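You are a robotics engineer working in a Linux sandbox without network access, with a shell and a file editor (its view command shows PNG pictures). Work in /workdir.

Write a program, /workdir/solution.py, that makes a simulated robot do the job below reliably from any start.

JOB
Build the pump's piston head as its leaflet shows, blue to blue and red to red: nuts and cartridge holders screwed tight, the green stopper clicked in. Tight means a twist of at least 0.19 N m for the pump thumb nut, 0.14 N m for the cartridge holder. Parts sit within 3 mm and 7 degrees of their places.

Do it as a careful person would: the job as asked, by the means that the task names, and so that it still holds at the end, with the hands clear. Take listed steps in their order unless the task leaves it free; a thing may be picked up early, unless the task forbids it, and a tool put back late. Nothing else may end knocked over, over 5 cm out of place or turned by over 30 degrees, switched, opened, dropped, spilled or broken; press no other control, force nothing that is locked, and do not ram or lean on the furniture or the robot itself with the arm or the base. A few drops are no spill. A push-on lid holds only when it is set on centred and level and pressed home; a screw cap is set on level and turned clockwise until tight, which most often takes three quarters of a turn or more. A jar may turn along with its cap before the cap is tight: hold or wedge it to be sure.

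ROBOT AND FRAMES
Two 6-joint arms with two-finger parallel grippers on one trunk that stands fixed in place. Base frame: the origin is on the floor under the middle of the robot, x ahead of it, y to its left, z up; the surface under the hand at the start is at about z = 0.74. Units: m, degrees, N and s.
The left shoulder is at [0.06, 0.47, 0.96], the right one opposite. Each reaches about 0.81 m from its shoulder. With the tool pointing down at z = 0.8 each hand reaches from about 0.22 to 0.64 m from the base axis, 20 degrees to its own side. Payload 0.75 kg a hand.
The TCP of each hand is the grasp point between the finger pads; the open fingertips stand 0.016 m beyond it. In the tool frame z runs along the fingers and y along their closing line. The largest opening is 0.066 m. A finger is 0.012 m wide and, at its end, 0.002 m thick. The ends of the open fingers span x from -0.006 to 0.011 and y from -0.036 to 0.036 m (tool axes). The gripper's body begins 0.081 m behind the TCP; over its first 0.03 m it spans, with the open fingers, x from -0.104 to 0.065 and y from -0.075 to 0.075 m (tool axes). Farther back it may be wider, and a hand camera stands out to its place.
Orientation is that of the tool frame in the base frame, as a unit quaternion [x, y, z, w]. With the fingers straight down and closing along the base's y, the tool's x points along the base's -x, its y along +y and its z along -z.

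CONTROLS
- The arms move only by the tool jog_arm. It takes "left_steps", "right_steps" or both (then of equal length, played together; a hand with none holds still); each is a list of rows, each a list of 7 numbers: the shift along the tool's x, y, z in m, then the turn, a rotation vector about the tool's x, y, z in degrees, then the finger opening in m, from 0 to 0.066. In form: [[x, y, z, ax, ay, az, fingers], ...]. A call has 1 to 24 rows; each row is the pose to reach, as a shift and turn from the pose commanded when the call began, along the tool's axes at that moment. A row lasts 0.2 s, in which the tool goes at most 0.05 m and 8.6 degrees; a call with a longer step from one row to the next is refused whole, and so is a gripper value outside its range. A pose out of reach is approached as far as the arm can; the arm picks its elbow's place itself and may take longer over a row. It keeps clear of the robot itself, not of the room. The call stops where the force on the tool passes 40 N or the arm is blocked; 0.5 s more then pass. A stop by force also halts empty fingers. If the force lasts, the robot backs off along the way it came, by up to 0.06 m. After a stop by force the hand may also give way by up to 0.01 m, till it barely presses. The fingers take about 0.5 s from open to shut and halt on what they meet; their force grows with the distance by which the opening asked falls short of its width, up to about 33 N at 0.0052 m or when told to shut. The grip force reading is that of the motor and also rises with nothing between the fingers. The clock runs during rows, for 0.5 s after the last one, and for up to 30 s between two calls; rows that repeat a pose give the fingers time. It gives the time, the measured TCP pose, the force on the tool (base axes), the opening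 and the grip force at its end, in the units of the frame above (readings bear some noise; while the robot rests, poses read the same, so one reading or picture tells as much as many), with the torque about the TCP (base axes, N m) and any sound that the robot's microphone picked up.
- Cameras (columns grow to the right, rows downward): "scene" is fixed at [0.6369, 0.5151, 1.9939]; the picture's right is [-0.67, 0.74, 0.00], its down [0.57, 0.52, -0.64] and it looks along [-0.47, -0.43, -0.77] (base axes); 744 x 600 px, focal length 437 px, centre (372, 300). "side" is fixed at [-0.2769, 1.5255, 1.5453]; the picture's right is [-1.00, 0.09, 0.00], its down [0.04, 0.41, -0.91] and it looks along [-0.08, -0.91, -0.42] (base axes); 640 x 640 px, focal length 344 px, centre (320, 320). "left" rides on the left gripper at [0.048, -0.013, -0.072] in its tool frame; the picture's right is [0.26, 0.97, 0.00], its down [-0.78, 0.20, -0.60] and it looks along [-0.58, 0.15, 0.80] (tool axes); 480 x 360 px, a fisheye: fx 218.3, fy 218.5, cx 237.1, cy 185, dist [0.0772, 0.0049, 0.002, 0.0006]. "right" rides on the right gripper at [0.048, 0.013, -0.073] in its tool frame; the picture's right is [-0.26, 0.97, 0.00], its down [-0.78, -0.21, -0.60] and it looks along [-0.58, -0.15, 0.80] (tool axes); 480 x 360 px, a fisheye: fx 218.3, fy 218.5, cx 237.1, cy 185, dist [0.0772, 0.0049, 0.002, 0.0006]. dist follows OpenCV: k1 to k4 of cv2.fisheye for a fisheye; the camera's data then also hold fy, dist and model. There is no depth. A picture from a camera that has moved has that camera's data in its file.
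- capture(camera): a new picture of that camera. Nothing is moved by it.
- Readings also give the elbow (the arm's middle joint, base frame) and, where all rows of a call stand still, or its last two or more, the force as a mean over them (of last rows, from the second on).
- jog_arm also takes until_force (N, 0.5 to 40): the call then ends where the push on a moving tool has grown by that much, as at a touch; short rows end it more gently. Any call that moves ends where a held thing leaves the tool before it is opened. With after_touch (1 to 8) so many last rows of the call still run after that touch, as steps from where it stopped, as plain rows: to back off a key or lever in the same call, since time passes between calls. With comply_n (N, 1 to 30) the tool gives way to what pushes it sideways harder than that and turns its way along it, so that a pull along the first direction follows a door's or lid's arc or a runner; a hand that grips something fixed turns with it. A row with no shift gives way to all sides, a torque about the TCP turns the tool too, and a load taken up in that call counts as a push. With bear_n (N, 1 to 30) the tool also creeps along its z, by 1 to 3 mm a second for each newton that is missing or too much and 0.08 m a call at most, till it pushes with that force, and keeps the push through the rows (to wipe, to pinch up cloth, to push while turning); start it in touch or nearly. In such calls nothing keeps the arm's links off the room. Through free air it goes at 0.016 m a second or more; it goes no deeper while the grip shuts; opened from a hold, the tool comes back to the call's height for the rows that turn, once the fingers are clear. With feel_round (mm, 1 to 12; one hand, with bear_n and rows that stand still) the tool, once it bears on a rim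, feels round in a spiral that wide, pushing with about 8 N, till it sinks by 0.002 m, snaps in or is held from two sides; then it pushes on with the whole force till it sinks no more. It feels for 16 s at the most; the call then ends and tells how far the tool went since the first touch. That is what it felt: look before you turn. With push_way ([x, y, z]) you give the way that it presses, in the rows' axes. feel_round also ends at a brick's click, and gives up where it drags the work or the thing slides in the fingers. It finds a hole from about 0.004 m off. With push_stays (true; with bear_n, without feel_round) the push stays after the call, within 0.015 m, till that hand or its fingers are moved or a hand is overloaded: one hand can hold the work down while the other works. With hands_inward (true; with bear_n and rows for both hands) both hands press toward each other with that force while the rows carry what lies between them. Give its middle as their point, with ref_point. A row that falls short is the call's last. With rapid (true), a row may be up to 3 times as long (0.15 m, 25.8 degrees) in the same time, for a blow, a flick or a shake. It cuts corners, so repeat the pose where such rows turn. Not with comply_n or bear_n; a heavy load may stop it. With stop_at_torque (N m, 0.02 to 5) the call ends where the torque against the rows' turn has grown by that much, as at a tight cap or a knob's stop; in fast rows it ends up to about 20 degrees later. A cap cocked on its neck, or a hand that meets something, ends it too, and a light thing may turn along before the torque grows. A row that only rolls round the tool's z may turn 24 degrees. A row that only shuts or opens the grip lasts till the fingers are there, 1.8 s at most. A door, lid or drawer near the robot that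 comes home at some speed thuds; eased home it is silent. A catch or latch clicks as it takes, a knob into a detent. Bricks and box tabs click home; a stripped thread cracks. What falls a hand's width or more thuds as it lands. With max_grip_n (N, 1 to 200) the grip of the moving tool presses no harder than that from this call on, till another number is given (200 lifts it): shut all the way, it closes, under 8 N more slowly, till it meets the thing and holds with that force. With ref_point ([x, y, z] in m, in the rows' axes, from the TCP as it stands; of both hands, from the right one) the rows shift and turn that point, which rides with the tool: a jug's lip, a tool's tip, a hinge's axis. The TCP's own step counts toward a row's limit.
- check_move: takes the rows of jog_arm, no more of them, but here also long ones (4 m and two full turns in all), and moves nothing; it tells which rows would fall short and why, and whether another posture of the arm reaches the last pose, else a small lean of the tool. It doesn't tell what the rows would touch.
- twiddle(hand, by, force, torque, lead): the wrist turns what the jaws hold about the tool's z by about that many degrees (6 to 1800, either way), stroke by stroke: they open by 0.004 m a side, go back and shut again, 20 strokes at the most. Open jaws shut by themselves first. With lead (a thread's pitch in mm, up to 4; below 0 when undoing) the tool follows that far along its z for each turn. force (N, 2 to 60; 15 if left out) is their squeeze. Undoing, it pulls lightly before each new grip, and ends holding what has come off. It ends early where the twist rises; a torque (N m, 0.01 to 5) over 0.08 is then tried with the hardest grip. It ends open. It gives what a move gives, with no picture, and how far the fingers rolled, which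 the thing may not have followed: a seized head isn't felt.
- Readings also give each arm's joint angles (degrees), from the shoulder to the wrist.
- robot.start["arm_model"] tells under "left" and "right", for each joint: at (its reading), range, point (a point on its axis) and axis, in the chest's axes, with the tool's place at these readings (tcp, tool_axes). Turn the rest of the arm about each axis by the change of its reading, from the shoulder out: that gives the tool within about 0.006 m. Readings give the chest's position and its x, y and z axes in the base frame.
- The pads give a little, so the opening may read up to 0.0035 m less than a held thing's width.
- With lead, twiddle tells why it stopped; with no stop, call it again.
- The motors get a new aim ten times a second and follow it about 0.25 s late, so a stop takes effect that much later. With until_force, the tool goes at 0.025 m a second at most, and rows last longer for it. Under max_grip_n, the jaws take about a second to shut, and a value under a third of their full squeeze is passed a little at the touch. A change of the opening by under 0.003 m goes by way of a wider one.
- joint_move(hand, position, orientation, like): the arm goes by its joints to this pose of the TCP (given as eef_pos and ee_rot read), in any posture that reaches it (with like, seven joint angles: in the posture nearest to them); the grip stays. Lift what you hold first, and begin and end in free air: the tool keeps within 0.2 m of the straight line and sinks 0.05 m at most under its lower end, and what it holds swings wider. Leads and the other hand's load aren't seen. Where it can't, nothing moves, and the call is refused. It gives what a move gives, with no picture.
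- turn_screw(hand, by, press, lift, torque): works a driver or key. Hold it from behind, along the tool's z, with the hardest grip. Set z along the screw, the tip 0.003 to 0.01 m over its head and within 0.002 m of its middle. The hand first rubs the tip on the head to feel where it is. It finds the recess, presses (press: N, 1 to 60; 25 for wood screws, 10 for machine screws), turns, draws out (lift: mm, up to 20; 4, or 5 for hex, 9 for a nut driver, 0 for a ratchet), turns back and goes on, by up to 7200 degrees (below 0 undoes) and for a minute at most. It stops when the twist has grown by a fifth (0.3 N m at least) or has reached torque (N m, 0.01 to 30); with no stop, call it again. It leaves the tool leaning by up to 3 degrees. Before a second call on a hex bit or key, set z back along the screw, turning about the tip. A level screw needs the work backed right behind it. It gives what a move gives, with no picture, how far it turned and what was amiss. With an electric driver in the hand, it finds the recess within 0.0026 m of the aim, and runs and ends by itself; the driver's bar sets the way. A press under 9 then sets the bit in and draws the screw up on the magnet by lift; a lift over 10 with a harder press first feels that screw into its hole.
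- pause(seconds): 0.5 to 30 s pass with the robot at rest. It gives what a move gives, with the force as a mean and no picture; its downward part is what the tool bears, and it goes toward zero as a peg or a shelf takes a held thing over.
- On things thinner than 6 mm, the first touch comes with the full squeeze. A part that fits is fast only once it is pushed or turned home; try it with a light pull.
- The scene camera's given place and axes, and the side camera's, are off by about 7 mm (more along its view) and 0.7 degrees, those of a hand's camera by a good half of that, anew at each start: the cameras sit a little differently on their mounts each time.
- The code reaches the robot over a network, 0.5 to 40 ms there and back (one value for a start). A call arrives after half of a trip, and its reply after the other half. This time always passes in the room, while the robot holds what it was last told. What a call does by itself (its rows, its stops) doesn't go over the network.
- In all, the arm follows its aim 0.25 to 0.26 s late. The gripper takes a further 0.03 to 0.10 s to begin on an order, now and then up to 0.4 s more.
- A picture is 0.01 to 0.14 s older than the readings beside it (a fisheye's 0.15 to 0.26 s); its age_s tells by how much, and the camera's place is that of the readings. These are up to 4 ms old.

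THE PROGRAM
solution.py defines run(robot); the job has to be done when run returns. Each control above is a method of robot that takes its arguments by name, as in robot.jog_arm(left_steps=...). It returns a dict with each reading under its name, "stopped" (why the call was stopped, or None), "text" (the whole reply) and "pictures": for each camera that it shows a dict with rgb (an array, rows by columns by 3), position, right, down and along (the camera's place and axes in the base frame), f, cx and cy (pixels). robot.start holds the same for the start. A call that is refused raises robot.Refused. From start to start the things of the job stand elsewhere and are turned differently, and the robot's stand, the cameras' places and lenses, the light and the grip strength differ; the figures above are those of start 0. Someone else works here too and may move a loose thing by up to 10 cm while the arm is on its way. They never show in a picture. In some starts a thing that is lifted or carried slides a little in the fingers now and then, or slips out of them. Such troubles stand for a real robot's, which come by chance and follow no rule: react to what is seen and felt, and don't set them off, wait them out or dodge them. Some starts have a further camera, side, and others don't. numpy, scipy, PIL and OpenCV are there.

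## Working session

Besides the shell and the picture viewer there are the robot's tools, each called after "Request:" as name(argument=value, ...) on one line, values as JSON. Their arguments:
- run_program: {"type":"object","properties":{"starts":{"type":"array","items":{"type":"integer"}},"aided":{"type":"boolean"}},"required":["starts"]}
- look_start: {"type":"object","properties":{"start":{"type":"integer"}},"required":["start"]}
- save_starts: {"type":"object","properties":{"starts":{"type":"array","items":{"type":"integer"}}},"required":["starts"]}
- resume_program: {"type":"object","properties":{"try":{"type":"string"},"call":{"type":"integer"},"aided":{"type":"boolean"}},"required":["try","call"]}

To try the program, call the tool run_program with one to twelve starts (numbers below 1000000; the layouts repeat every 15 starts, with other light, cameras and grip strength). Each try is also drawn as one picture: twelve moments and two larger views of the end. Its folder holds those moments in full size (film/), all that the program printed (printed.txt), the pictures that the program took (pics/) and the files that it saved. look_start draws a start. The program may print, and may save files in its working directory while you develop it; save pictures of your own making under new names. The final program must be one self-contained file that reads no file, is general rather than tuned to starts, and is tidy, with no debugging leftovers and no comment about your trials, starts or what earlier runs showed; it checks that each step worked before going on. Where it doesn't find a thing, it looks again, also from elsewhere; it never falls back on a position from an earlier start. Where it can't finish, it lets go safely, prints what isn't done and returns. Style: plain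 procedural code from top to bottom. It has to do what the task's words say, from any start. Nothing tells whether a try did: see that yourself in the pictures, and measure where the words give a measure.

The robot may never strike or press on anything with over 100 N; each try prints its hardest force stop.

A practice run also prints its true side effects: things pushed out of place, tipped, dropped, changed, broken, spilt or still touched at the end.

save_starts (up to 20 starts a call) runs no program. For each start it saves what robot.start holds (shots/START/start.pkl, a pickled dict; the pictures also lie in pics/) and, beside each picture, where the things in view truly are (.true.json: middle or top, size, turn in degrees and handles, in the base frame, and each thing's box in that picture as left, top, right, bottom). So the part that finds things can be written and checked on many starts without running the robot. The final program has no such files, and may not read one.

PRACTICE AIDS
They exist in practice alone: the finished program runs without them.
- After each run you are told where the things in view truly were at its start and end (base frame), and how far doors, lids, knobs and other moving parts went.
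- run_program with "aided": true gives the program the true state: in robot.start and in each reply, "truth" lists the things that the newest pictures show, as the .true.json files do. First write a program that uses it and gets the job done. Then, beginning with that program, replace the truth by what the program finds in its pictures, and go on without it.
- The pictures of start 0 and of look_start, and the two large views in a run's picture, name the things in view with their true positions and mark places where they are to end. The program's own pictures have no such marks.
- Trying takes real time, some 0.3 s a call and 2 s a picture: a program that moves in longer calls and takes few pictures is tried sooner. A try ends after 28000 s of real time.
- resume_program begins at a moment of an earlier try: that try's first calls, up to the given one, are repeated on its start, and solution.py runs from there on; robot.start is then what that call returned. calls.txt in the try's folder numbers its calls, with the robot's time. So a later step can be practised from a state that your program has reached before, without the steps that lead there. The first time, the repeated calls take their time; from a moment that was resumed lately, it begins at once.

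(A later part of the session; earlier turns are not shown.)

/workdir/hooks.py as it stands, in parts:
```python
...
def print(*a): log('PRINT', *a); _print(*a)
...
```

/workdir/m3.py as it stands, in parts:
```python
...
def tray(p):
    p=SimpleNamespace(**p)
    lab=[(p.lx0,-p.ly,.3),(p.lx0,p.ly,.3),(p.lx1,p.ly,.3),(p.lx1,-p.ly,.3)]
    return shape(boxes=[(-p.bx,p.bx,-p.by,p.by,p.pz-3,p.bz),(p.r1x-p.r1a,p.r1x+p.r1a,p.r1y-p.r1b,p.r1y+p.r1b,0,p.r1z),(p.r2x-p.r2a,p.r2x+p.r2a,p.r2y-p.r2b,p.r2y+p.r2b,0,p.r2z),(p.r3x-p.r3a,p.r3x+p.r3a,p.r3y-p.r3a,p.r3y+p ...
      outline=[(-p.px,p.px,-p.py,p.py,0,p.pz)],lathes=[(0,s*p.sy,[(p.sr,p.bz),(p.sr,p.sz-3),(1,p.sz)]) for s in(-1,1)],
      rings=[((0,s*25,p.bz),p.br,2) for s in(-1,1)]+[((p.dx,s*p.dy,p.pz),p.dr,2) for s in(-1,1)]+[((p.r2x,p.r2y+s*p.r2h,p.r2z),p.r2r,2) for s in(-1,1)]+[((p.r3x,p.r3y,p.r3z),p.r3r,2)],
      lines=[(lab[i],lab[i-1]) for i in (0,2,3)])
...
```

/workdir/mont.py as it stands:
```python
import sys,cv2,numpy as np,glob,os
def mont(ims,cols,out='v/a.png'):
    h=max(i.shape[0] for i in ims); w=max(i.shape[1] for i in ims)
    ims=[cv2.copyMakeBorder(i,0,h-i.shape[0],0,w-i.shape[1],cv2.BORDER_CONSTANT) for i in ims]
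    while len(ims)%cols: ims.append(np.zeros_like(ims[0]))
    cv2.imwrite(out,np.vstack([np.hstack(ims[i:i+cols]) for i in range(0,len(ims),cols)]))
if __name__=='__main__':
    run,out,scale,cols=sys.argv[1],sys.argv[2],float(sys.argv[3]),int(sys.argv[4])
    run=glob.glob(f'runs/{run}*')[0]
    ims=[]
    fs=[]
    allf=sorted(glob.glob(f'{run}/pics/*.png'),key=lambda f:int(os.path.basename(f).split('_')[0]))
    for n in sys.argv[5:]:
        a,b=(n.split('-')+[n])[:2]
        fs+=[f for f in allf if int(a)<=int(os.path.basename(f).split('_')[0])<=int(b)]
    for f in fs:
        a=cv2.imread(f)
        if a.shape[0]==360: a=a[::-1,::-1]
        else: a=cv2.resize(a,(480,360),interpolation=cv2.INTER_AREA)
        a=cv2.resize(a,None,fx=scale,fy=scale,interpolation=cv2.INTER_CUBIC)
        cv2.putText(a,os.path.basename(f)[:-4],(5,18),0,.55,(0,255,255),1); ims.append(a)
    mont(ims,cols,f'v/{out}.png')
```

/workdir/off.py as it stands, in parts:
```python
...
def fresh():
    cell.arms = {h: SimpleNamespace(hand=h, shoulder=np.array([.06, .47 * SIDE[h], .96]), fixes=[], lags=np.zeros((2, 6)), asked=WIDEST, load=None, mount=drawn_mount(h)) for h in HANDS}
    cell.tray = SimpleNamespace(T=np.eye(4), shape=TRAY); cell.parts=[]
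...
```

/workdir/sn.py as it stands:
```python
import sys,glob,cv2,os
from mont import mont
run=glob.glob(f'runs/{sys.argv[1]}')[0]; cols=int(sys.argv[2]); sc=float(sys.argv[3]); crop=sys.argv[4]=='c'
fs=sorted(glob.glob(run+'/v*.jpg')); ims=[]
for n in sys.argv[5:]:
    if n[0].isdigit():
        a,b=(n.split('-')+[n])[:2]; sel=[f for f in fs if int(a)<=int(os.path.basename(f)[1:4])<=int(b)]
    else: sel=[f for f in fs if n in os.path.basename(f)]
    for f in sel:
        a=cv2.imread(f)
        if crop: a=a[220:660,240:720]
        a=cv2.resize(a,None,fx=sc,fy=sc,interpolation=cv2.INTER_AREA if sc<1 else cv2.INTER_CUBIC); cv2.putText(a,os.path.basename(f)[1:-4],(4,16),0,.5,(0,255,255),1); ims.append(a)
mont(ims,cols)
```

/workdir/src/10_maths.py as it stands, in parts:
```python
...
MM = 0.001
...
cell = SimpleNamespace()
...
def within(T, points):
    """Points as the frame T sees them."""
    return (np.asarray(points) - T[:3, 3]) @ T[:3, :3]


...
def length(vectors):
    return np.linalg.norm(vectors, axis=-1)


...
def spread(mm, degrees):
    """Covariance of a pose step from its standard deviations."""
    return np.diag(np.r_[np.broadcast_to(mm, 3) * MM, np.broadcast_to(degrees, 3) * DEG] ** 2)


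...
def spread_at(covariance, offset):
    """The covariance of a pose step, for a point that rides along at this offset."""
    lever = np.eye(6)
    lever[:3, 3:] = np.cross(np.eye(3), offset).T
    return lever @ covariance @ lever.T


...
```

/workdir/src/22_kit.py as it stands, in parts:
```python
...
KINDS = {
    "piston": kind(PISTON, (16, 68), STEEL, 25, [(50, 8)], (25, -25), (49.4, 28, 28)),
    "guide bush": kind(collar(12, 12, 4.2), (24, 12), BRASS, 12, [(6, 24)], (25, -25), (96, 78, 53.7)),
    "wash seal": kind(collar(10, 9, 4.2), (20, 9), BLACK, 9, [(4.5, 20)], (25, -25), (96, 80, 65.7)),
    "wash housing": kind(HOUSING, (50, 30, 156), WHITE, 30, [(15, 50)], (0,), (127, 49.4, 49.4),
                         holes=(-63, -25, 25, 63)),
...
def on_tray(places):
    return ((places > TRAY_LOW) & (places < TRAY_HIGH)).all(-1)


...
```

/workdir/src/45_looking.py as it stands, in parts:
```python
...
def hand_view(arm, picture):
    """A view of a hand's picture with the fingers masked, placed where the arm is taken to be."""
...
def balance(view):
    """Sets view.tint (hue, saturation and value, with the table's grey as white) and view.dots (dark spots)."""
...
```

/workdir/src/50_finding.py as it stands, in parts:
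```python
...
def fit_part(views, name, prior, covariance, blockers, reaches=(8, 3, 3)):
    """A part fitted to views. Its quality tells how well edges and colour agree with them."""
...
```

```bash
cd /workdir && ls runs; cut -c1-150 runs/014_start15/log.txt | grep -v "glide\|stroke\|STATE" | sed -n '18,200p'
```

```text
002_start0
003_start0
003_start13
003_start2
003_start3
003_start5
003_start9
004_start0
005_start0
005_start2
005_start3
005_start5
006_start0
007_start0
007_start4
008_start0
009_start0
010_start0
011_start0
012_start0
012_start1
012_start2
012_start3
012_start4
012_start5
012_start6
012_start7
013_start10
013_start11
013_start12
013_start13
013_start14
013_start2
013_start8
013_start9
014_start15
014_start23
014_start24
  81.4 FIT piston -0.03
  81.4 TAKE piston left cost 1.27 direct True from [-64.99 299.91   0.1   -0.01   0.04] lean 25 q [-14.  21. 118. -40.  33.  89.] to [  0. -25.]
  85.4   see v5 cam 0.81/317 fits 0.77/0.74 moved [-0.01  0.01  0.05 -0.04  0.11  0.  ]
  87.9    steer [-0.63  0.47 -1.14  0.21  0.6   0.25] F [-4.6  1.1  2.5] w 21.8
  89.2    gripped 24 N [ 0.24 -0.18 -0.3   0.02  0.25  0.08] F [-2.3  1.4  3.8] w 6.8
  94.6   hold v6 cam 0.82/446 fits 0.77/0.70 0.78/0.72 0.79/0.73 moved [-0.28  0.29  0.79 -0.28 -0.52  0.06] camjump [ 0.31  0.65 -0.53] at [ -0.81 -2
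  96.0   hold v7 cam 0.83/428 fits 0.77/0.71 0.78/0.72 0.78/0.72 moved [-0.37  0.08  0.47 -0.18  0.53 -0.16] camjump [ 0.02  0.14 -0.23] at [ -0.1  -2
  97.1    steer [ 1.06 -1.01  1.37 -0.11  0.54  0.06] F [-2.5  2.4  1.9] w 6.8
  98.0    steer [ 0.94  0.41 -0.95  0.29  0.57 -0.06] F [1.8 0.2 1. ] w 6.8
  98.9    steer [-1.8   0.89 -2.16  0.46  1.22 -0.12] F [-8.3  9.9  2. ] w 6.8
  99.8    steer [-0.58 -0.45 -2.45  0.17  0.96 -0.11] F [ 0.9 -0.5  2.3] w 6.8
 100.8    steer [-0.49 -0.33 -2.65  0.18  0.96 -0.09] F [-4.6  3.9  0.9] w 6.8
 101.7    press [ -0.75 -24.12  44.25   1.01  -0.62] F [-12.3  12.9  -0.3] w 6.8
 102.8    sink 8 [ -0.87 -24.21  35.92   0.87  -0.46] F [-4.5  3.   1.4] w 6.8
 104.1    sink 10 [ -0.45 -24.45  29.16   0.75  -0.33] F [-1.2  1.4  7.2] w 6.8
 104.1   WORKED piston calls 3 reached 20.24 of 21.40 q [-48.  58.  42.   1.  56.   1.]
 107.3   SEATED piston v8 cam 0.85/448 fits 0.73/0.68 0.71/0.69 [-0.28  0.2  -0.19  0.28  0.4   0.  ]
 107.3 FIT guide bush 0.03
 107.3 TAKE guide bush left cost 1.78 direct True from [-243.22   45.24   -6.13    0.02    0.01] lean 20 q [-58.  35. 102. -30.  33.  76.] to [-0. 25.
 111.7   see v9 cam 0.73/100 fits 0.73/0.66 moved [-1.8  -0.18  0.13 -0.32  0.22 -0.01]
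 114.2    steer [-0.7   1.23 -0.68  0.48  0.12 -0.11] F [-2.9  4.7  4.3] w 37.7
 115.2    steer [ 0.51 -1.43 -0.48 -0.21 -0.19 -0.11] F [-1.   2.   2.5] w 37.7
 116.1    steer [ 0.14  0.53 -1.26  0.32 -0.08 -0.2 ] F [-4.   4.7  2. ] w 37.7
 117.4    gripped 24 N [ 0.34  1.08 -0.85  0.54 -0.14 -0.27] F [-4.3  5.7  3. ] w 22.9
 121.5   hold v10 cam 0.72/287 fits 0.83/0.79 0.83/0.80 0.84/0.81 moved [ 0.92 -1.18 -1.49 -1.34 -1.11  0.13] camjump [ 0.08  0.39 -0.1 ] at [  1.04  
 122.9   hold v11 cam 0.71/293 fits 0.83/0.81 0.84/0.82 0.84/0.82 moved [ 0.14 -0.27 -0.3  -0.18 -0.04 -0.  ] camjump [-0.18 -0.4  -0.22] at [  0.69  
 123.9    steer [-0.52  0.17 -0.84 -0.17  0.31  0.12] F [-11.7  11.2  -0.5] w 22.9
 124.9    steer [ 0.56  0.91 -1.36  0.1  -0.01 -0.02] F [-4.2  3.6  0.8] w 22.9
 125.9    steer [ 0.28 -0.76 -2.41 -0.3   0.08 -0.02] F [-5.1  4.   0.1] w 22.9
 126.8    steer [ 0.36 -0.54 -2.71 -0.27  0.1  -0.01] F [ 4.  -3.9  2.3] w 22.9
 127.7    steer [ 0.11  1.75 -5.29  0.49  0.14 -0.09] F [-6.   6.5 -0.1] w 22.9
 128.7    press [-0.41 25.14 93.04  0.35 -0.06] F [-5.6  5.5  2.8] w 22.9
 129.7    press [ 0.2  24.33 93.    0.19  0.15] F [-1.9  1.   4.7] w 22.9
 130.6    press [ 1.28 24.66 92.94 -0.03  0.02] F [-3.2  2.3  7.6] w 22.9
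 131.5    press [ 0.94 24.65 92.95  0.    0.01] F [-2.8  2.2  5.9] w 22.9
 132.4    press [-0.08 23.99 92.96  0.27  0.17] F [-4.6  4.6  4.5] w 22.9
 133.3    press [-0.48 26.65 92.98  0.39 -0.57] F [-12.3  12.7   3.5] w 22.9
 134.3    press [-0.77 25.01 93.19  0.72 -0.18] F [-13.1  13.    2. ] w 22.9
 135.2    press [ 1.08 23.82 93.14  0.26  0.03] F [-12.7  12.3   3. ] w 22.9
 136.1    press [ 0.3  25.5  92.69  0.41 -0.48] F [-4.5  4.1  7.1] w 22.9
 137.0    press [-0.22 24.   92.61  0.78 -0.07] F [-13.8  12.8   2.1] w 22.9
 137.0   WORKED guide bush calls 10 reached 3.39 of 18.00 q [-43.  53.  44.  -8.  67.  29.]
 138.2   hold v12 cam 0.70/289 fits 0.85/0.83 0.85/0.83 0.86/0.83 moved [ 0.13 -0.19  0.16 -1.83 -0.86  0.09] camjump [-0.28 -0.2  -0.91] at [ -0.5   
 139.5   hold v13 cam 0.72/290 fits 0.88/0.85 0.88/0.85 0.88/0.85 moved [ 0.02  0.04  0.03 -0.02 -0.21  0.04] camjump [ 0.05 -0.03  0.08] at [  0.55  
 141.1   hold v14 cam 0.74/310 fits 0.87/0.85 0.87/0.84 0.87/0.84 moved [ 0.02 -0.08 -0.05 -0.14 -0.02 -0.01] camjump [-0.09 -0.11 -0.08] at [ -0.9   
 142.1    steer [-0.05  1.27 -1.34  0.18 -0.2   0.01] F [-6.1  6.   2. ] w 22.9
 143.1    steer [ 0.64 -1.07 -2.36 -0.45 -0.35  0.05] F [ 5.1 -5.   3.1] w 22.9
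 144.0    steer [-0.29  1.4  -5.68  0.15 -0.16  0.02] F [ 4.7 -3.5  2.8] w 22.9
 145.1    steer [-0.09 -0.61 -6.86 -0.3  -0.21  0.01] F [-4.3  4.3  1.7] w 22.9
 146.0    steer [ 1.08  0.1  -7.05 -0.14 -0.51 -0.  ] F [ 0.  -0.8  2.8] w 22.9
 146.9    press [-0.19 25.09 89.43 -0.06  0.12] F [-3.6  4.2  2.1] w 22.9
 148.1    sink 8 [ 0.51 24.78 82.19 -0.15  0.19] F [ 4.  -5.   4.8] w 22.9
 149.2    sink 7 [ 1.38 24.18 76.82 -0.26  0.22] F [ 2.7 -2.5  3.7] w 22.9
 149.2   WORKED guide bush calls 3 reached 19.18 of 18.00 q [-43.  55.  44.  -5.  67.  23.]
 152.3   SEATED guide bush v15 cam 0.72/314 fits 0.77/0.63 0.76/0.63 0.42/0.34 0.39/0.25 0.34/0.12 0.31/0.08 0.16/0.02 0.22/0.00 [ 0.02 -0.41 -0.67 -0
 152.3 FIT guide bush -0.03
 152.3 TAKE guide bush right cost 2.04 direct True from [-239.93 -128.39   -6.09    0.03    0.02] lean 20 q [  49.   30.  113.   33.   38. -108.] to [
 162.5   see v16 cam 0.76/55 fits 0.68/0.66 moved [-5.44  4.81 -3.34  1.25  0.54 -0.25]
 165.0    steer [-0.49 -1.94 -0.44 -0.47  0.29  0.2 ] F [-2.6 -3.8  3. ] w 38.0
 165.9    steer [-0.05 -0.04 -0.8  -0.05  0.25 -0.01] F [-3.1 -2.9  4.1] w 38.0
 167.2    gripped 24 N [ 0.27  0.16 -0.2  -0.02  0.16 -0.02] F [-0.8 -3.2  4.9] w 21.6
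 171.7   hold v17 cam 0.77/358 fits 0.74/0.68 0.74/0.68 0.74/0.68 moved [ 0.64  0.74 -0.45 -0.67  1.68  0.22] camjump [ 1.28 -1.78  0.77] at [  2.04 -
 173.1   hold v18 cam 0.76/361 fits 0.74/0.69 0.74/0.68 0.75/0.69 moved [ 0.06  0.12 -0.12  0.13  0.14  0.04] camjump [ 0.84 -0.44  0.54] at [  0.75 -
 174.2    steer [ 1.17  1.11  0.44  0.21  0.22 -0.01] F [-4.6 -3.9  1.4] w 21.6
 175.1    steer [-1.27 -0.76 -1.62 -0.34  0.87  0.11] F [-8.6 -7.   0.1] w 21.6
 176.1    steer [ 0.72  0.28 -2.81 -0.13  0.59 -0.23] F [ 0.3 -0.8  1.7] w 21.6
 177.0    steer [-0.04 -0.3  -3.9  -0.38  0.65  0.27] F [-0.9 -1.3  1.9] w 21.6
 178.0    press [ -0.62 -24.94  93.26   0.98   0.32] F [-6.7 -7.8  3.6] w 21.6
 178.9    press [  0.74 -24.84  92.78   0.78   0.25] F [-11.8 -10.8   3.9] w 21.6
 179.8    press [  1.15 -24.48  92.8    0.65   0.26] F [-3.7 -3.4  5.6] w 21.6
 180.7    press [  1.05 -24.38  92.8    0.65   0.26] F [-3.7 -3.1  6.1] w 21.6
 181.7    press [ -1.09 -24.95  92.95   1.28   0.39] F [-6.  -6.   3.8] w 21.6
 182.6    press [  0.23 -25.02  92.96   0.9    0.45] F [-3.8 -3.6  6.4] w 21.6
 183.5    press [  0.41 -24.51  85.63   1.51   0.49] F [-10.6 -10.4  -0.2] w 21.6
 184.6    sink 9 [  0.08 -24.44  74.62   1.49   0.47] F [0.8 0.5 3.2] w 21.6
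 184.6   WORKED guide bush calls 8 reached 21.38 of 18.00 q [ 43.  52.  51.   8.  60. -28.]
 187.9   SEATED guide bush v19 cam 0.79/385 fits 0.78/0.65 0.76/0.63 0.47/0.18 0.48/0.16 0.47/0.19 0.26/0.04 0.38/0.00 [ 0.09  0.34 -1.04  0.02 -1.47 
 187.9 FIT wash seal 0.03
 187.9 TAKE wash seal left cost 2.53 direct True from [-17.35 272.6    0.22   0.01   0.  ] lean 20 q [-29.  33. 107.  23.  25. -49.] to [-0. 25.]
 196.6   see v20 cam 0.82/144 fits 0.64/0.62 moved [ 0.06  0.31 -0.15 -0.11  0.02  0.  ]
 199.1    steer [-0.39  0.1  -1.02 -0.15  0.29  0.11] F [-4.2  0.9  3.6] w 33.8
 200.4    gripped 24 N [-0.83 -0.34 -0.57 -0.26  0.51  0.13] F [-6.2  3.3  2.6] w 18.7
 205.9   hold v21 cam 0.72/302 fits 0.70/0.68 0.71/0.69 0.72/0.69 moved [ 0.63 -0.92 -1.69  2.61  1.31 -0.1 ] camjump [ 0.01 -0.01 -0.13] at [  0.78  
 207.3   hold v22 cam 0.73/312 fits 0.75/0.73 0.75/0.72 0.75/0.73 moved [ 0.03 -0.17 -0.24  0.35  0.05  0.01] camjump [ 0.17 -0.17 -0.33] at [  0.4   
 208.3    steer [ 1.71 -1.06  2.12  0.11 -0.08 -0.02] F [-0.9  0.6  2.2] w 18.7
 209.2    steer [-0.13  0.84 -1.08  0.64  0.51  0.02] F [-6.9  6.4  1.1] w 18.7
 210.2    steer [-0.29  0.99 -2.86  0.73  0.61  0.03] F [-11.5   9.8   1.2] w 18.7
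 211.1    steer [-0.19  0.9  -3.17  0.73  0.61  0.03] F [-6.9  4.6  1.1] w 18.7
 212.0    steer [ 1.51 -0.13 -3.02  0.39  0.17  0.2 ] F [0.  0.4 3.1] w 18.7
 212.9    press [-0.3  24.3  92.5   0.69 -0.27] F [-3.3  3.7  2.1] w 18.7
 214.1    sink 7 [-0.16 24.62 85.82  0.64 -0.36] F [ 3.3 -2.4  2.7] w 18.7
 215.2    sink 9 [-0.1  24.48 77.47  0.53 -0.3 ] F [ 3.2 -3.   4. ] w 18.7
 215.2   WORKED wash seal calls 3 reached 18.53 of 16.00 q [-42.  50.  54. -13.  57.  39.]
 218.3   SEATED wash seal v23 cam 0.74/329 fits 0.77/0.72 0.72/0.66 0.42/0.18 0.35/0.11 [ 0.14 -0.01 -0.77  0.41  0.29  0.  ]
 218.3 FIT wash seal -0.03
 218.3 TAKE wash seal left cost 3.78 direct True from [-50.36 215.55  -0.2    0.02   0.01] lean 25 q [-25.  33. 108. -41.  27.  80.] to [  0. -25.]
 221.9   see v24 cam 0.75/248 fits 0.83/0.56 moved [ 0.11  1.1  -0.19  0.09  0.06 -0.  ]
 224.4    steer [ 1.13 -0.03  0.2   0.1  -0.11  0.27] F [-2.1  1.2  3.5] w 33.5
 225.4    steer [-0.04 -0.13 -0.51  0.27 -0.12 -0.79] F [-5.9  2.2  3.8] w 33.8
 226.7    gripped 24 N [-0.04 -0.46  0.2   0.16 -0.14 -0.83] F [-1.3 -0.4  3.9] w 19.0
 231.4   hold v25 cam 0.84/437 fits 0.77/0.74 0.76/0.73 0.77/0.75 moved [ 3.18 -3.01 -0.97 -1.42 -1.79  0.09] camjump [0.07 0.01 0.4 ] at [  2.33 -26.
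 232.8   hold v26 cam 0.84/423 fits 0.73/0.70 0.77/0.74 0.77/0.74 moved [ 0.37 -0.44 -0.46 -0.1  -0.02 -0.01] camjump [-0.13  0.17 -0.02] at [ -0.54 -
 233.9    steer [ 0.63 -1.07  1.71 -0.39  0.11  0.02] F [ 1.1 -2.6  3.5] w 19.0
 234.8    steer [ 0.3  -0.33 -0.49 -0.26  0.23  0.05] F [ 3.6 -3.4  3.1] w 19.0
 235.7    press [ -1.27 -23.46  92.22   0.78  -0.34] F [ 3.4 -4.1  6. ] w 19.0
 236.8    sink 7 [  0.75 -25.84  91.51   0.11   0.37] F [  9.1 -10.5  14.1] w 19.0
 237.8    press [  0.2  -25.29  91.67   0.15   0.11] F [-0.4 -0.5  6.5] w 19.0
 238.7    press [  0.98 -25.62  91.58   0.04   0.25] F [-5.9  5.1  5.4] w 19.0
 239.6    press [ -0.72 -25.49  91.72   0.51   0.19] F [-9.8 11.4  5.9] w 19.0
 240.6    press [ -0.55 -25.67  91.8    0.53   0.17] F [-12.1  14.    4.9] w 19.0
 241.5    press [  0.41 -24.53  91.67   0.34  -0.21] F [-12.6  15.1   3.4] w 19.0
 242.4    press [ -0.85 -25.84  91.45   0.84   0.21] F [ 1.5 -0.8  8.2] w 19.0
 243.3    press [  1.33 -26.19  91.81   0.08   0.12] F [-7.6  8.5  5.5] w 19.0
 244.3    press [  0.34 -24.62  91.42   0.54  -0.19] F [-3.9  4.9  5.9] w 19.0
 245.3    press [ -0.53 -26.17  91.38   0.94   0.4 ] F [-4.2  5.8  5.9] w 19.0
 245.3   WORKED wash seal calls 11 reached 4.62 of 16.00 q [-48.  57.  39.  -1.  61.   3.]
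 246.6   hold v27 cam 0.84/447 fits 0.71/0.68 0.72/0.69 0.72/0.69 moved [ 0.04  0.    0.17 -0.32  0.25 -0.09] camjump [ 0.2   0.2  -0.08] at [ -2.43 -
 247.8   hold v28 cam 0.83/431 fits 0.70/0.68 0.72/0.69 0.71/0.69 moved [-0.11  0.11  0.13  0.32  0.72 -0.08] camjump [-0.27  0.04 -0.12] at [ -0.47 -
 249.3   hold v29 cam 0.84/430 fits 0.69/0.67 0.70/0.68 0.71/0.69 moved [-0.13  0.03  0.04 -0.15  0.46 -0.12] camjump [ 0.02  0.34 -0.36] at [ -0.27 -
 250.3    steer [ 0.52 -0.23  3.   -0.27 -0.04 -0.06] F [ 2.9 -3.9  2.9] w 19.0
 251.2    steer [-2.33  0.63 -2.25  0.12  0.85 -0.03] F [ 1.7 -1.6  2.3] w 19.0
 252.2    steer [ 0.42  0.42 -3.34  0.08  0.14 -0.06] F [ 5.1 -4.9  3.1] w 19.0
 253.1    steer [-0.55 -0.42 -5.   -0.22  0.39 -0.01] F [ 4.7 -5.2  3. ] w 19.0
 254.0    steer [-0.43 -0.75 -5.48 -0.3   0.33 -0.02] F [ 4.4 -5.9  2.7] w 19.0
 254.9    press [ -0.33 -24.79  92.06   0.32  -0.12] F [-13.2  14.7   2.5] w 19.0
 256.1    sink 7 [  1.14 -26.79  92.26  -0.14   0.39] F [-1.2  1.3  8.6] w 19.0
 257.0    press [  1.15 -26.88  92.26  -0.15   0.4 ] F [ 0.  -0.2  6.8] w 19.0
 257.9    press [  0.45 -25.48  92.28   0.13   0.08] F [ 2.5 -3.7  8.7] w 19.0
 258.8    press [ -1.15 -25.26  92.01   0.67   0.01] F [-1.5  1.9  6.2] w 19.0
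 259.7    press [  1.09 -26.41  92.18   0.03   0.19] F [-0.3 -0.4  5.1] w 19.0
 260.7    press [  0.59 -24.8   91.91   0.19  -0.28] F [-10.7  12.2   3.3] w 19.0
 261.6    press [ -0.96 -26.16  92.09   0.72   0.2 ] F [-2.8  3.5  5. ] w 19.0
 262.5    press [  1.27 -27.4   92.41   0.02   0.43] F [ 4.4 -4.1  5.4] w 19.0
 263.4    press [  1.15 -25.47  92.02   0.09  -0.1 ] F [ 0.1 -1.1  8.4] w 19.0
 264.4    press [ -1.11 -25.55  91.97   1.04   0.2 ] F [-9.8 11.7  4.8] w 19.0
 264.4   WORKED wash seal calls 11 reached 4.03 of 16.00 q [-48.  56.  41.   1.  60.   2.]
 265.7   hold v30 cam 0.83/427 fits 0.75/0.69 0.76/0.69 0.76/0.69 moved [-0.03  0.1   0.09  0.04  0.13 -0.01] camjump [0.15 0.17 0.07] at [ -3.   -25.
 266.9   hold v31 cam 0.82/433 fits 0.72/0.69 0.72/0.69 0.72/0.70 moved [-0.07  0.07  0.13 -0.26 -0.22 -0.  ] camjump [-0.01  0.01  0.03] at [  0.73 -
 268.6   hold v32 cam 0.82/392 fits 0.73/0.71 0.72/0.70 0.72/0.70 moved [ 0.   -0.04 -0.04  0.02  0.25 -0.04] camjump [ 0.27 -0.08 -0.14] at [ -1.57 -
 269.6    steer [-1.01  0.72 -1.25  0.53  0.57 -0.23] F [-10.2  10.5   1. ] w 19.0
 270.5    steer [-0.61  0.4  -3.46  0.55  0.58 -0.22] F [-13.8  16.5  -0.4] w 19.0
 271.4    steer [-0.03  0.3  -3.87  0.49  0.53  0.2 ] F [-10.8  11.8   1.6] w 19.0
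 272.4    press [  0.89 -25.68  92.31   0.3   -0.34] F [-10.6  11.3   0.5] w 19.0
 273.5    sink 7 [  0.98 -26.21  87.16   0.1   -0.11] F [ 3.8 -3.8  3.4] w 19.0
 274.6    sink 9 [  1.26 -26.53  81.13   0.04  -0.05] F [ 3.6 -3.9  3.4] w 19.0
 274.6   WORKED wash seal calls 3 reached 14.87 of 16.00 q [-49.  57.  42.   2.  58.   1.]
 277.8   SEATED wash seal v33 cam 0.83/436 fits 0.74/0.71 0.69/0.61 0.44/0.32 0.37/0.20 0.21/0.06 [-0.2  -0.13 -1.39  0.29  0.44  0.  ]
 277.8 FIT wash housing 0.00
 277.8 TAKE wash housing left cost 2.16 direct True from [ 35.47 224.73   0.11  -0.55  -0.19] lean 35 q [-15.  46.  81. -45.  51. 104.] to [0. 0.]
 281.9   see v34 cam 0.75/254 fits 0.90/0.87 moved [-0.59  0.97 -0.58 -0.37  0.19  0.03]
 284.4    steer [ 1.1   0.14  1.48 -0.02 -0.39 -0.16] F [-1.9  0.8  4. ] w 66.0
 285.3    steer [ 1.29  0.04  0.69 -0.05 -0.3   0.06] F [ 0.3 -0.2  3. ] w 66.0
 286.4    steer [-2.23  0.23 -1.67  0.    0.65 -0.12] F [-6.1  1.1  3.1] w 66.0
 287.3    steer [-0.12  0.19 -2.13  0.07  0.02 -0.08] F [-2.8  0.8  3.4] w 66.0
 288.6    gripped 24 N [ 1.04  0.07 -1.2  -0.03 -0.3  -0.04] F [-7.5  1.9  3.3] w 49.7
 293.1   hold v35 cam 0.96/47 fits 0.78/0.00 0.79/0.00 0.78/0.00 moved [-0.01  0.09 -0.04  0.03 -0.31 -0.08] camjump [ 0.26 -0.12 -0.05] at [ -0.76   
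 294.5   hold v36 cam 0.97/50 fits 0.77/0.00 0.77/0.00 0.77/0.00 moved [-0.01 -0.01  0.01 -0.01 -0.02 -0.01] camjump [ 0.09  0.05 -0.07] at [ -1.16   
 295.6    steer [-0.19 -0.4  -0.73  0.18  0.17 -0.04] F [-0.8 -0.4  0.3] w 49.7
 296.5    press [  0.09  -0.2  123.74   0.32  -0.41] F [-3.1  3.7  2. ] w 49.7
 297.4    press [ -0.68   0.95 116.89   0.56  -0.9 ] F [-2.3  0.8 -0.1] w 49.7
 298.5    sink 9 [ -0.6    0.97 106.57   0.4   -1.07] F [ 3.5 -2.6  1. ] w 49.7
 299.8    sink 13 [-0.59  0.97 91.38  0.47 -1.17] F [ 0.  -0.8  0.4] w 49.7
 301.4    sink 18 [-0.46  1.15 71.44  0.38 -1.21] F [ 3.5 -1.8  0.3] w 49.7
 303.1    sink 25 [-0.48  0.62 50.43  0.36 -0.84] F [1.  0.8 5.3] w 49.7
 303.1   WORKED wash housing calls 6 reached 76.57 of 77.60 q [-39.  55.  52. -31.  54.  66.]
 306.2   SEATED wash housing v37 cam 0.73/253 fits 0.93/0.89 0.45/0.43 [ 0.14  0.32 -0.33 -0.44  0.   -0.14]
 306.2 FIT piston seal 0.03
 306.2 TAKE piston seal left cost 3.13 direct True from [-111.54  377.74   -6.01    0.02    0.02] lean 20 q [ -4.  25. 124. -37.  35. 118.] to [-0. 25
 311.4   see v38 cam 0.78/353 fits 0.79/0.76 moved [ 0.36  0.74 -0.94 -0.1  -0.04  0.01]
 313.9    steer [ 0.31  0.41  0.45  0.09 -0.08  0.28] F [-3.6  1.1  4.1] w 33.8
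 315.2    gripped 24 N [ 0.62  0.32  0.75  0.09 -0.14  0.27] F [-4.1  0.8  4.8] w 18.5
 320.7   hold v39 cam 0.72/386 fits 0.70/0.48 0.81/0.55 0.81/0.55 moved [ 1.36 -2.51 -1.54  2.76  0.76  0.06] camjump [-0.09 -0.07 -0.44] at [  1.63  
 322.3   hold v40 cam 0.72/404 fits 0.78/0.53 0.78/0.53 0.77/0.53 moved [ 0.03 -0.08 -0.07 -0.   -0.04  0.01] camjump [ 0.19  0.75 -0.33] at [  0.53  
 323.4    steer [ 0.47  0.23 -0.31 -0.21  0.18  0.15] F [-10.2   8.9  -1.5] w 18.2
 324.3    steer [ 0.56  0.35 -1.09 -0.2   0.18  0.18] F [ 4.  -3.8  2.3] w 18.2
 325.2    steer [-2.25  0.17 -2.5  -0.18  0.85 -0.25] F [-3.2  2.7  1.4] w 18.2
 326.1    steer [ 0.7  -0.34 -2.88 -0.31  0.08  0.08] F [ 2.5 -1.9  4. ] w 18.2
 327.0    steer [ 0.    0.44 -3.5  -0.12  0.3   0.04] F [-5.9  4.9  1.7] w 18.2
 328.0    press [ 0.89 24.78 93.82  0.11  0.26] F [ 2.4 -1.3  4.2] w 18.2
 328.9    press [-0.86 24.99 92.01  0.69  0.26] F [-3.1  2.1  6.2] w 18.5
 330.0    sink 7 [ 0.85 23.64 92.28  0.24  0.62] F [ 3.9 -2.9 10.1] w 18.5
 330.9    press [ 1.21 23.91 92.09  0.07  0.58] F [ 5.  -4.5  7.9] w 18.5
 331.9    press [-0.57 25.18 90.81  0.5   0.14] F [-9.5  7.4  4. ] w 18.5
```

```bash
cd /workdir && python3 sn.py 014_start23 3 1.0 c 10 11 15 20 21 23 26 29 30
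```

```text
(no output)
```

View /workdir/v/a.png

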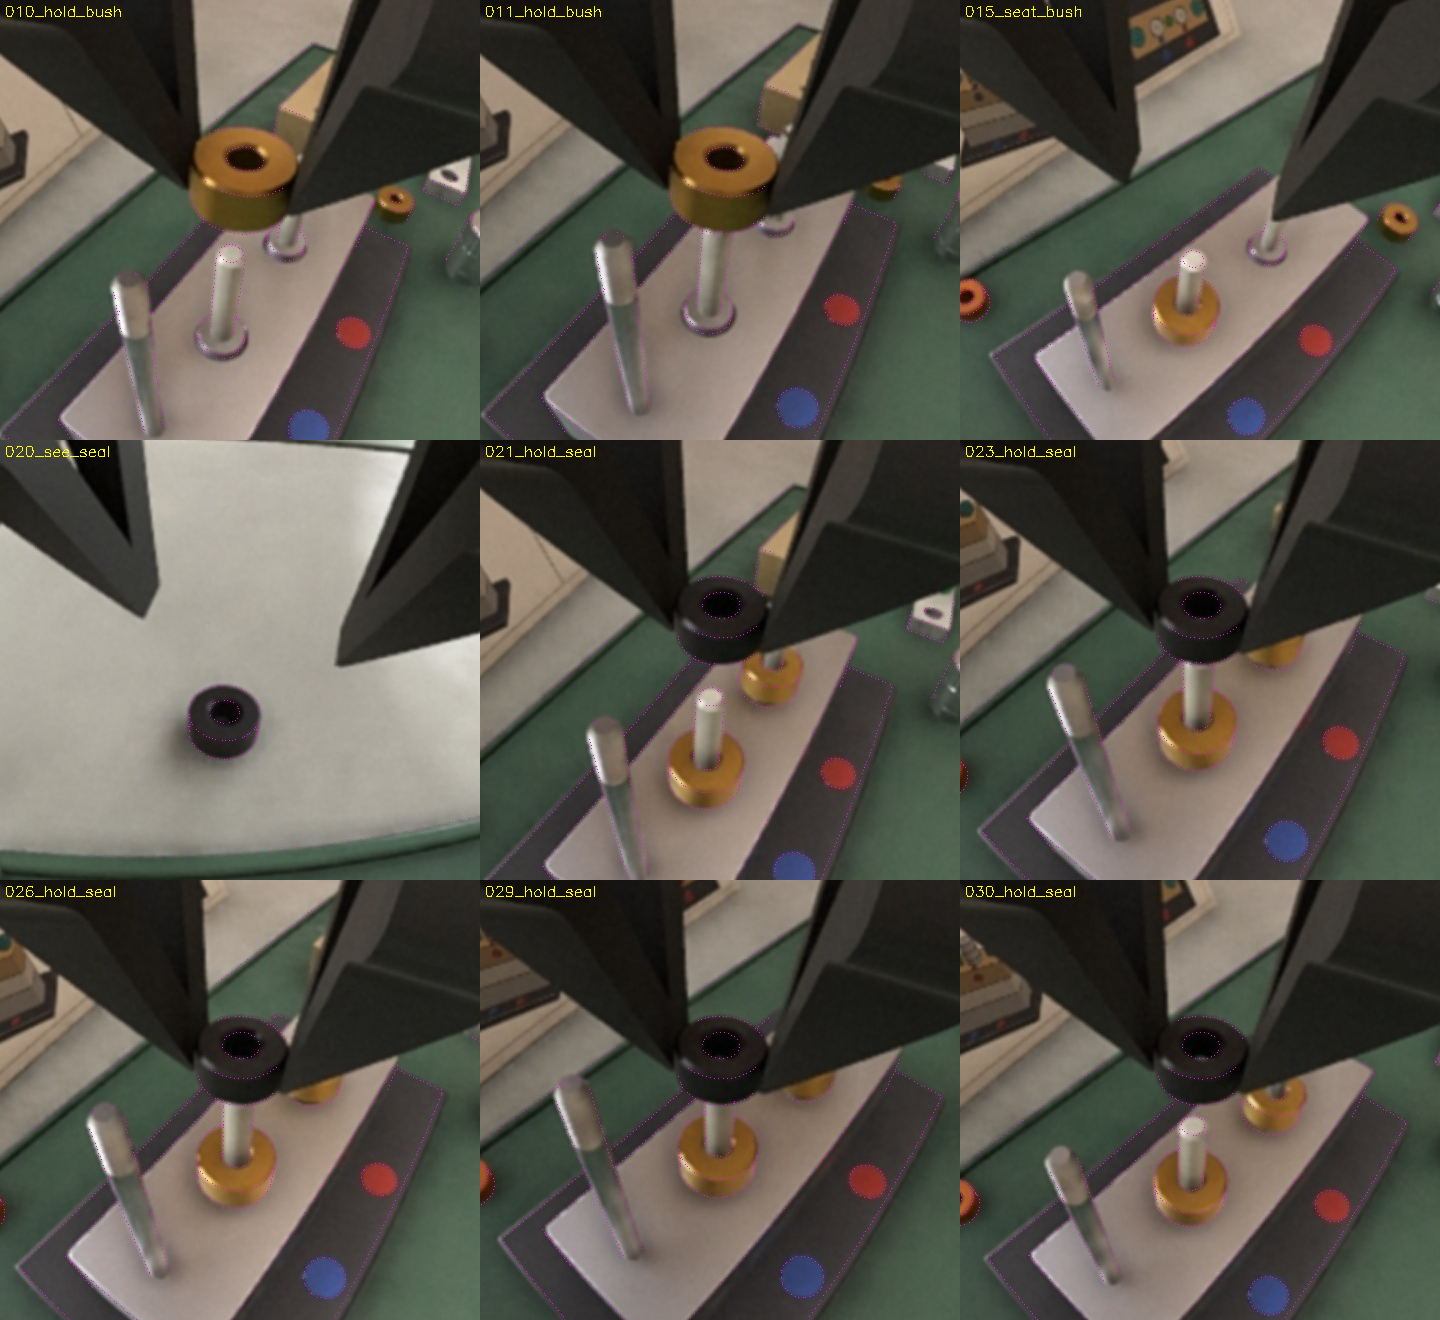

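```bash
cd /workdir && cat off.py; ls runs/014_start23/pics | head -8; ls runs/014_start23/pics | wc -l; cat runs/014_start23/pics/*_left.json | head -c 700; head -5 runs/014_start23/calls.txt | cut -c1-200; cat dims.json | head -c 1500
```

```text
# offline helpers: loads src + dev
import glob,pickle,json,os,sys,time
exec('\n'.join(open(f).read() for f in sorted(glob.glob('/workdir/src/*.py'))),globals())
exec(open('/workdir/dev.py').read(),globals())
from mont import mont
def fresh():
    cell.arms = {h: SimpleNamespace(hand=h, shoulder=np.array([.06, .47 * SIDE[h], .96]), fixes=[], lags=np.zeros((2, 6)), asked=WIDEST, load=None, mount=drawn_mount(h)) for h in HANDS}
    cell.tray = SimpleNamespace(T=np.eye(4), shape=TRAY); cell.parts=[]
def rview(r):
    a=cell.arms[r[0]]; a.q=r[1]; a.opening=r[2]; return hand_view(a,r[3])
def recs(n): return pickle.load(open(sorted(glob.glob(f'/workdir/runs/*_start{n}/rec.pkl'))[-1],'rb'))
BASES={0:(505,0),1:(505,0),4:(505,0),7:(505,0),8:(505,0),12:(505,0),2:(555,100),3:(555,50),14:(555,50),5:(555,0),10:(555,0),6:(605,-100),9:(505,-50),11:(505,100),13:(555,-50)}
NAMES = {'pump piston': 'piston', 'pump thumb nut': 'thumb nut', 'inlet check cartridge': 'inlet cartridge', 'outlet check cartridge': 'outlet cartridge', 'purge stopper': 'stopper'}
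EXTRA={0:('stopper',.587,-.084,.746),1:('thumb nut',.559,.149,.746),3:('stopper',.46,-.203,.746),6:('stopper',.508,-.5,.74),13:('stopper',.399,-.032,.746)}
def truth(n):
    th=json.load(open(f'/workdir/shots/{n%15}/pics/000_scene.true.json'))['things']; out=[]
    B=cell.tray.T@inverse(pose((*np.array(BASES[n%15])/1000,.746)))
    if n%15 in EXTRA: e=EXTRA[n%15]; th.append(dict(name=e[0],centre=e[1:],foot_top_z=[e[3]],yaw=0,tilt=0))
    for t in th:
        m=NAMES.get(t['name'],t['name'])
        out.append(SimpleNamespace(name=m,kind=KINDS[m],shape=KINDS[m].shape,fitted=False,tilt=t['tilt'],T=B@pose([*t['centre'][:2],t['foot_top_z'][0]],rot_z((t['yaw']+90)*DEG*bool(KINDS[m].long)))))
    return out
def surveyed(n,redo=False):
    f=f'/tmp/sv{n}.pkl'; R=recs(n); fresh(); views=[]
    if os.path.exists(f) and not redo:
        cell.tray.T,m,Cs=pickle.load(open(f,'rb'))
        for h in HANDS: cell.arms[h].mount=m[h]
        for r,C in zip(R[4:],Cs): v=rview(r); v.C=C; v.located=True; balance(v); views.append(v)
        return views
    fit_mount(cell.arms['left'],[R[0][3],R[1][3]]); fit_mount(cell.arms['right'],[R[2][3],R[3][3]])
    cell.tray.T=find_tray([rview(r) for r in R[:4]])
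    for r in R[4:]:
        v=rview(r); locate(v); balance(v); views.append(v)
    pickle.dump((cell.tray.T,{h:cell.arms[h].mount for h in HANDS},[v.C for v in views]),open(f,'wb')); return views
000_left.json
000_left.png
000_right.json
000_right.png
000_scene.json
000_scene.png
000_side.json
000_side.png
572
{"position": [0.2701, 0.1427, 1.1184], "right": [-0.2548, 0.967, 0.0108], "down": [0.78, 0.1988, 0.5934], "along": [0.5717, 0.1597, -0.8048], "f": 218.3, "cx": 237.1, "cy": 185.0, "fy": 218.5, "dist": [0.0772, 0.0049, 0.002, 0.0006], "model": "fisheye", "age_s": 0.241}{"position": [0.3129, 0.2571, 1.0893], "right": [-0.0015, 1.0, 0.0087], "down": [0.809, -0.004, 0.5878], "along": [0.5879, 0.008, -0.8089], "f": 218.3, "cx": 237.1, "cy": 185.0, "fy": 218.5, "dist": [0.0772, 0.0049, 0.002, 0.0006], "model": "fisheye", "age_s": 0.237}{"position": [0.3814, 0.1975, 1.0423], "right": [0.4066, 0.9134, 0.0205], "down": [0.771, -0.3552, 0.5288], "along": [0.4902, -0.1991, -0.8485], "f": 218.3, "cx": 21 1.3 s joint_move
2 1.3 s capture
3 2.6 s joint_move
4 2.6 s capture
5 5.4 s jog_arm
{"tx0": -209.96666660748355, "tx1": 108.66598588613398, "ty": 349.5303764110146, "tz": 2.4453850882585733, "pz": 14.98213572110985, "bz": 49.37022876014013, "bx": 25.18022600141699, "by": 77.90048097896863, "sy": 62.85262818243476, "sr": 2.857114464446193, "sz": 127, "br": 7.821562904753898, "dx": -41.09863572313598, "dy": 25, "dr": 7.819129729100792, "px": 51.30857809997176, "py": 91.76024825689471, "r1x": -64.91858140259177, "r1y": 275, "r1a": 15.703326780252356, "r1b": 40.616523869620316, "r1z": 17.467385136998985, "r2x": -64.84019888651267, "r2y": -204.79414025001142, "r2a": 13.607519202799741, "r2b": 38.4942773193333, "r2z": 11.175925047691928, "r2h": 24.935207862071866, "r2r": 6.227538132967759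, "r3x": -64.77400440308419, "r3y": -289.7203687193576, "r3a": 10.386032499239878, "r3z": 9.076095261988321, "r3r": 3.0581765251964184, "lx0": -206.0, "lx1": -189.00430421688088, "ly": 60.13456659786376, "hx": 25.208913479764394, "hy": 77.99040062384995, "hz": 29.70353157792221, "hs": 63.052796239692945, "hsr": 3.092760521726467, "hr": 4.100760633566946, "kx": 25.209026268131893, "ky": 77.85481441775828, "kz": 33.48747362817615, "ks": 62.83014069199865, "ksr": 2.9378436648040323, "kr": 2.919088513373653, "kb": 5.736346229508124, "kbi": 5.786899226486059, "kbz": 40.95622876833375, "kd": -18.492884091333526, "kdr": 3.8978104870734356, "kfz": 17.593425746137, "kfr": 6.332236073928724, "cz": 25.546277386673857, "cr": 7.8558967356614335, "rr": 3.954053824241315, "rz": 66}
```

```bash
cd /workdir && ls runs/014_start23/pics | sed -n '9,16p;100,110p' | tr '\n' ' '; cat >> off.py <<'EOF'
def stream(run):
    out=[]
    with open(f'/workdir/runs/{run}/views.pkl','rb') as f:
        while True:
            try: out.append(pickle.load(f))
            except EOFError: return out
def body(name,T,fitted=False): return SimpleNamespace(name=name,kind=KINDS[name],shape=KINDS[name].shape,T=T,fitted=fitted)
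def picfiles(run):
    calls=[l.split() for l in open(f'/workdir/runs/{run}/calls.txt')]
    caps=[int(c[0]) for c in calls if len(c)>3 and c[3]=='capture']
    fs=sorted(f for f in glob.glob(f'/workdir/runs/{run}/pics/*.png') if not os.path.basename(f).startswith('000_'))
    return dict(zip(caps[::-1],fs[::-1]))
def loadpic(f):
    p=json.load(open(f[:-3]+'json')); p['rgb']=cv2.imread(f)[...,::-1]; return p
def reload_view(run,d,files=None):
    fresh(); a=cell.arms[d['hand']]; a.q,a.opening,a.mount=d['q'],d['opening'],d['mount']; cell.tray.T=d['tray']
    cell.parts=[body(*p) for p in d['parts']]
    v=hand_view(a,loadpic((files or picfiles(run))[d['n']])); v.C,v.spread=d['C'],d['spread']; balance(v); return v
EOF
cat > c1.py <<'EOF'
from off import *
for run in sys.argv[1:]:
    files=picfiles(run)
    for d in stream(run):
        if d['tag']=='hold' or KINDS[d['name']].long: continue
        v=reload_view(run,d,files); k=KINDS[d['name']]
        T=d['T']; loc=within(cell.tray.T,T[:3,3])
        z0=k.seat_z if d['tag']=='seat' else (0 if on_tray(loc[:2]) else -6*MM)
        f=fit_part([v],d['name'],T,spread(6,(.3,.3,.01)),[cell.tray]+cell.parts,(4,3,3,3))
        ray=f.T[:3,3]-v.C[:3,3]; dz=within(cell.tray.T,f.T[:3,3])[2]-z0
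        sc=np.sqrt(np.diag(spread_at(v.spread,ray))[2])
        print(run,d['nv'],d['tag'],'%-16s'%d['name'],'m %.2f'%f.match,'dist %.0f'%(length(ray)/MM),'dz %.2f'%(dz/MM),'ratio %.1f%%'%(100*dz/ray[2]),'sd %.2f cam %.2f'%(np.sqrt(f.spread[2,2])/MM,sc/MM))
EOF
python3 c1.py 014_start15 014_start23 014_start24 | sort -k4,5 -s
```

```text
002_left.json 002_left.png 004_right.json 004_right.png 008_left.json 008_left.png 010_left.json 010_left.png 131_left.png 133_left.json 133_left.png 135_left.json 135_left.png 137_left.json 137_left.png 139_left.json 139_left.png 142_left.json 142_left.png 014_start15 9 see guide bush       m 0.75 dist 134 dz 0.01 ratio -0.0% sd 0.46 cam 0.69
014_start15 15 seat guide bush       m 0.79 dist 163 dz -1.96 ratio 1.3% sd 0.74 cam 0.29
014_start15 16 see guide bush       m 0.71 dist 148 dz -5.81 ratio 4.9% sd 0.56 cam 1.13
014_start15 19 seat guide bush       m 0.81 dist 167 dz -2.89 ratio 2.0% sd 0.77 cam 0.26
014_start23 9 see guide bush       m 0.86 dist 132 dz -2.39 ratio 2.2% sd 0.50 cam 0.16
014_start23 15 seat guide bush       m 0.74 dist 177 dz -2.79 ratio 1.7% sd 0.94 cam 0.34
014_start23 16 see guide bush       m 0.82 dist 138 dz -3.14 ratio 2.7% sd 0.56 cam 0.13
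014_start23 19 seat guide bush       m 0.75 dist 163 dz -3.43 ratio 2.4% sd 0.74 cam 0.28
014_start24 9 see guide bush       m 0.73 dist 139 dz -3.76 ratio 3.2% sd 0.56 cam 0.45
014_start24 18 seat guide bush       m 0.75 dist 160 dz -2.87 ratio 2.0% sd 0.80 cam 0.22
014_start24 19 see guide bush       m 0.78 dist 136 dz -2.95 ratio 2.4% sd 0.56 cam 0.16
014_start24 22 seat guide bush       m 0.78 dist 171 dz -2.74 ratio 1.7% sd 0.92 cam 0.28
014_start15 62 see inlet cartridge  m 0.84 dist 147 dz 0.09 ratio -0.1% sd 0.85 cam 0.25
014_start15 65 seat inlet cartridge  m 0.62 dist 156 dz -0.72 ratio 0.6% sd 1.24 cam 0.27
014_start15 1 see piston           m 0.76 dist 165 dz 3.44 ratio -2.3% sd 0.74 cam 0.25
014_start15 4 seat piston           m 0.75 dist 173 dz -0.13 ratio 0.1% sd 0.91 cam 0.23
014_start15 5 see piston           m 0.76 dist 165 dz 0.47 ratio -0.3% sd 0.66 cam 0.25
014_start15 8 seat piston           m 0.75 dist 170 dz 1.02 ratio -0.7% sd 0.72 cam 0.24
014_start23 1 see piston           m 0.80 dist 167 dz -0.10 ratio 0.1% sd 0.67 cam 0.26
014_start23 4 seat piston           m 0.76 dist 174 dz -1.17 ratio 0.7% sd 0.76 cam 0.22
014_start23 5 see piston           m 0.79 dist 166 dz -0.56 ratio 0.4% sd 0.61 cam 0.20
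014_start23 8 seat piston           m 0.71 dist 166 dz 1.21 ratio -0.8% sd 0.66 cam 0.20
014_start24 1 see piston           m 0.75 dist 160 dz 0.12 ratio -0.1% sd 0.47 cam 0.22
014_start24 4 seat piston           m 0.74 dist 165 dz 1.15 ratio -0.8% sd 0.56 cam 0.21
014_start24 5 see piston           m 0.73 dist 154 dz -0.47 ratio 0.4% sd 0.40 cam 0.38
014_start24 8 seat piston           m 0.74 dist 155 dz 0.40 ratio -0.3% sd 0.45 cam 0.17
014_start15 38 see piston seal      m 0.84 dist 134 dz -3.30 ratio 2.9% sd 0.57 cam 0.32
014_start15 41 seat piston seal      m 0.86 dist 142 dz -1.95 ratio 1.6% sd 0.69 cam 0.25
014_start15 42 see piston seal      m 0.90 dist 129 dz -1.42 ratio 1.4% sd 0.56 cam 1.06
014_start15 45 seat piston seal      m 0.88 dist 141 dz -1.43 ratio 1.2% sd 0.66 cam 0.20
014_start15 50 see thumb nut        m 0.90 dist 133 dz -0.80 ratio 0.7% sd 0.42 cam 0.38
014_start15 53 seat thumb nut        m 0.69 dist 142 dz 5.95 ratio -4.7% sd 0.52 cam 0.41
014_start15 54 seat thumb nut        m 0.67 dist 129 dz 7.56 ratio -6.8% sd 0.42 cam 0.37
014_start15 55 seat thumb nut        m 0.79 dist 134 dz -0.44 ratio 0.4% sd 0.45 cam 0.34
014_start15 56 see thumb nut        m 0.71 dist 144 dz 0.68 ratio -0.6% sd 0.51 cam 0.23
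014_start15 59 seat thumb nut        m 0.72 dist 150 dz 6.63 ratio -5.1% sd 0.57 cam 0.36
014_start15 60 seat thumb nut        m 0.74 dist 143 dz 6.40 ratio -5.4% sd 0.48 cam 0.37
014_start15 61 seat thumb nut        m 0.83 dist 145 dz -0.43 ratio 0.4% sd 0.52 cam 0.34
014_start15 20 see wash seal        m 0.74 dist 133 dz -5.03 ratio 4.5% sd 0.69 cam 0.16
014_start15 23 seat wash seal        m 0.73 dist 146 dz -1.33 ratio 1.1% sd 0.80 cam 0.25
014_start15 24 see wash seal        m 0.82 dist 128 dz -0.92 ratio 0.9% sd 0.60 cam 0.25
014_start15 33 seat wash seal        m 0.73 dist 149 dz -1.89 ratio 1.5% sd 0.84 cam 0.23
014_start23 20 see wash seal        m 0.74 dist 134 dz -4.79 ratio 4.3% sd 0.57 cam 0.96
014_start23 33 see wash seal        m 0.76 dist 132 dz -1.45 ratio 1.3% sd 0.69 cam 0.21
014_start23 34 see wash seal        m 0.74 dist 131 dz -1.29 ratio 1.2% sd 0.68 cam 0.22
014_start23 43 see wash seal        m 0.31 dist 143 dz -2.72 ratio 2.2% sd 1.41 cam 0.23
014_start23 44 see wash seal        m 0.71 dist 139 dz -6.34 ratio 5.4% sd 0.77 cam 0.24
014_start23 50 see wash seal        m 0.30 dist 143 dz -3.24 ratio 2.6% sd 1.41 cam 0.23
014_start23 51 see wash seal        m 0.62 dist 131 dz -1.77 ratio 1.6% sd 0.74 cam 0.25
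014_start23 64 see wash seal        m 0.83 dist 138 dz -1.17 ratio 1.0% sd 0.73 cam 0.23
014_start24 23 see wash seal        m 0.14 dist 127 dz 1.16 ratio -1.2% sd 1.25 cam 0.17
014_start24 24 see wash seal        m 0.75 dist 131 dz -2.35 ratio 2.5% sd 0.65 cam 0.32
014_start24 25 see wash seal        m 0.75 dist 127 dz -2.25 ratio 2.4% sd 0.61 cam 0.31
014_start24 26 see wash seal        m 0.76 dist 128 dz -2.38 ratio 2.5% sd 0.62 cam 0.30
014_start24 27 see wash seal        m 0.69 dist 128 dz -3.15 ratio 3.3% sd 0.66 cam 0.27
014_start24 28 see wash seal        m 0.72 dist 128 dz -2.39 ratio 2.6% sd 0.62 cam 0.26
```

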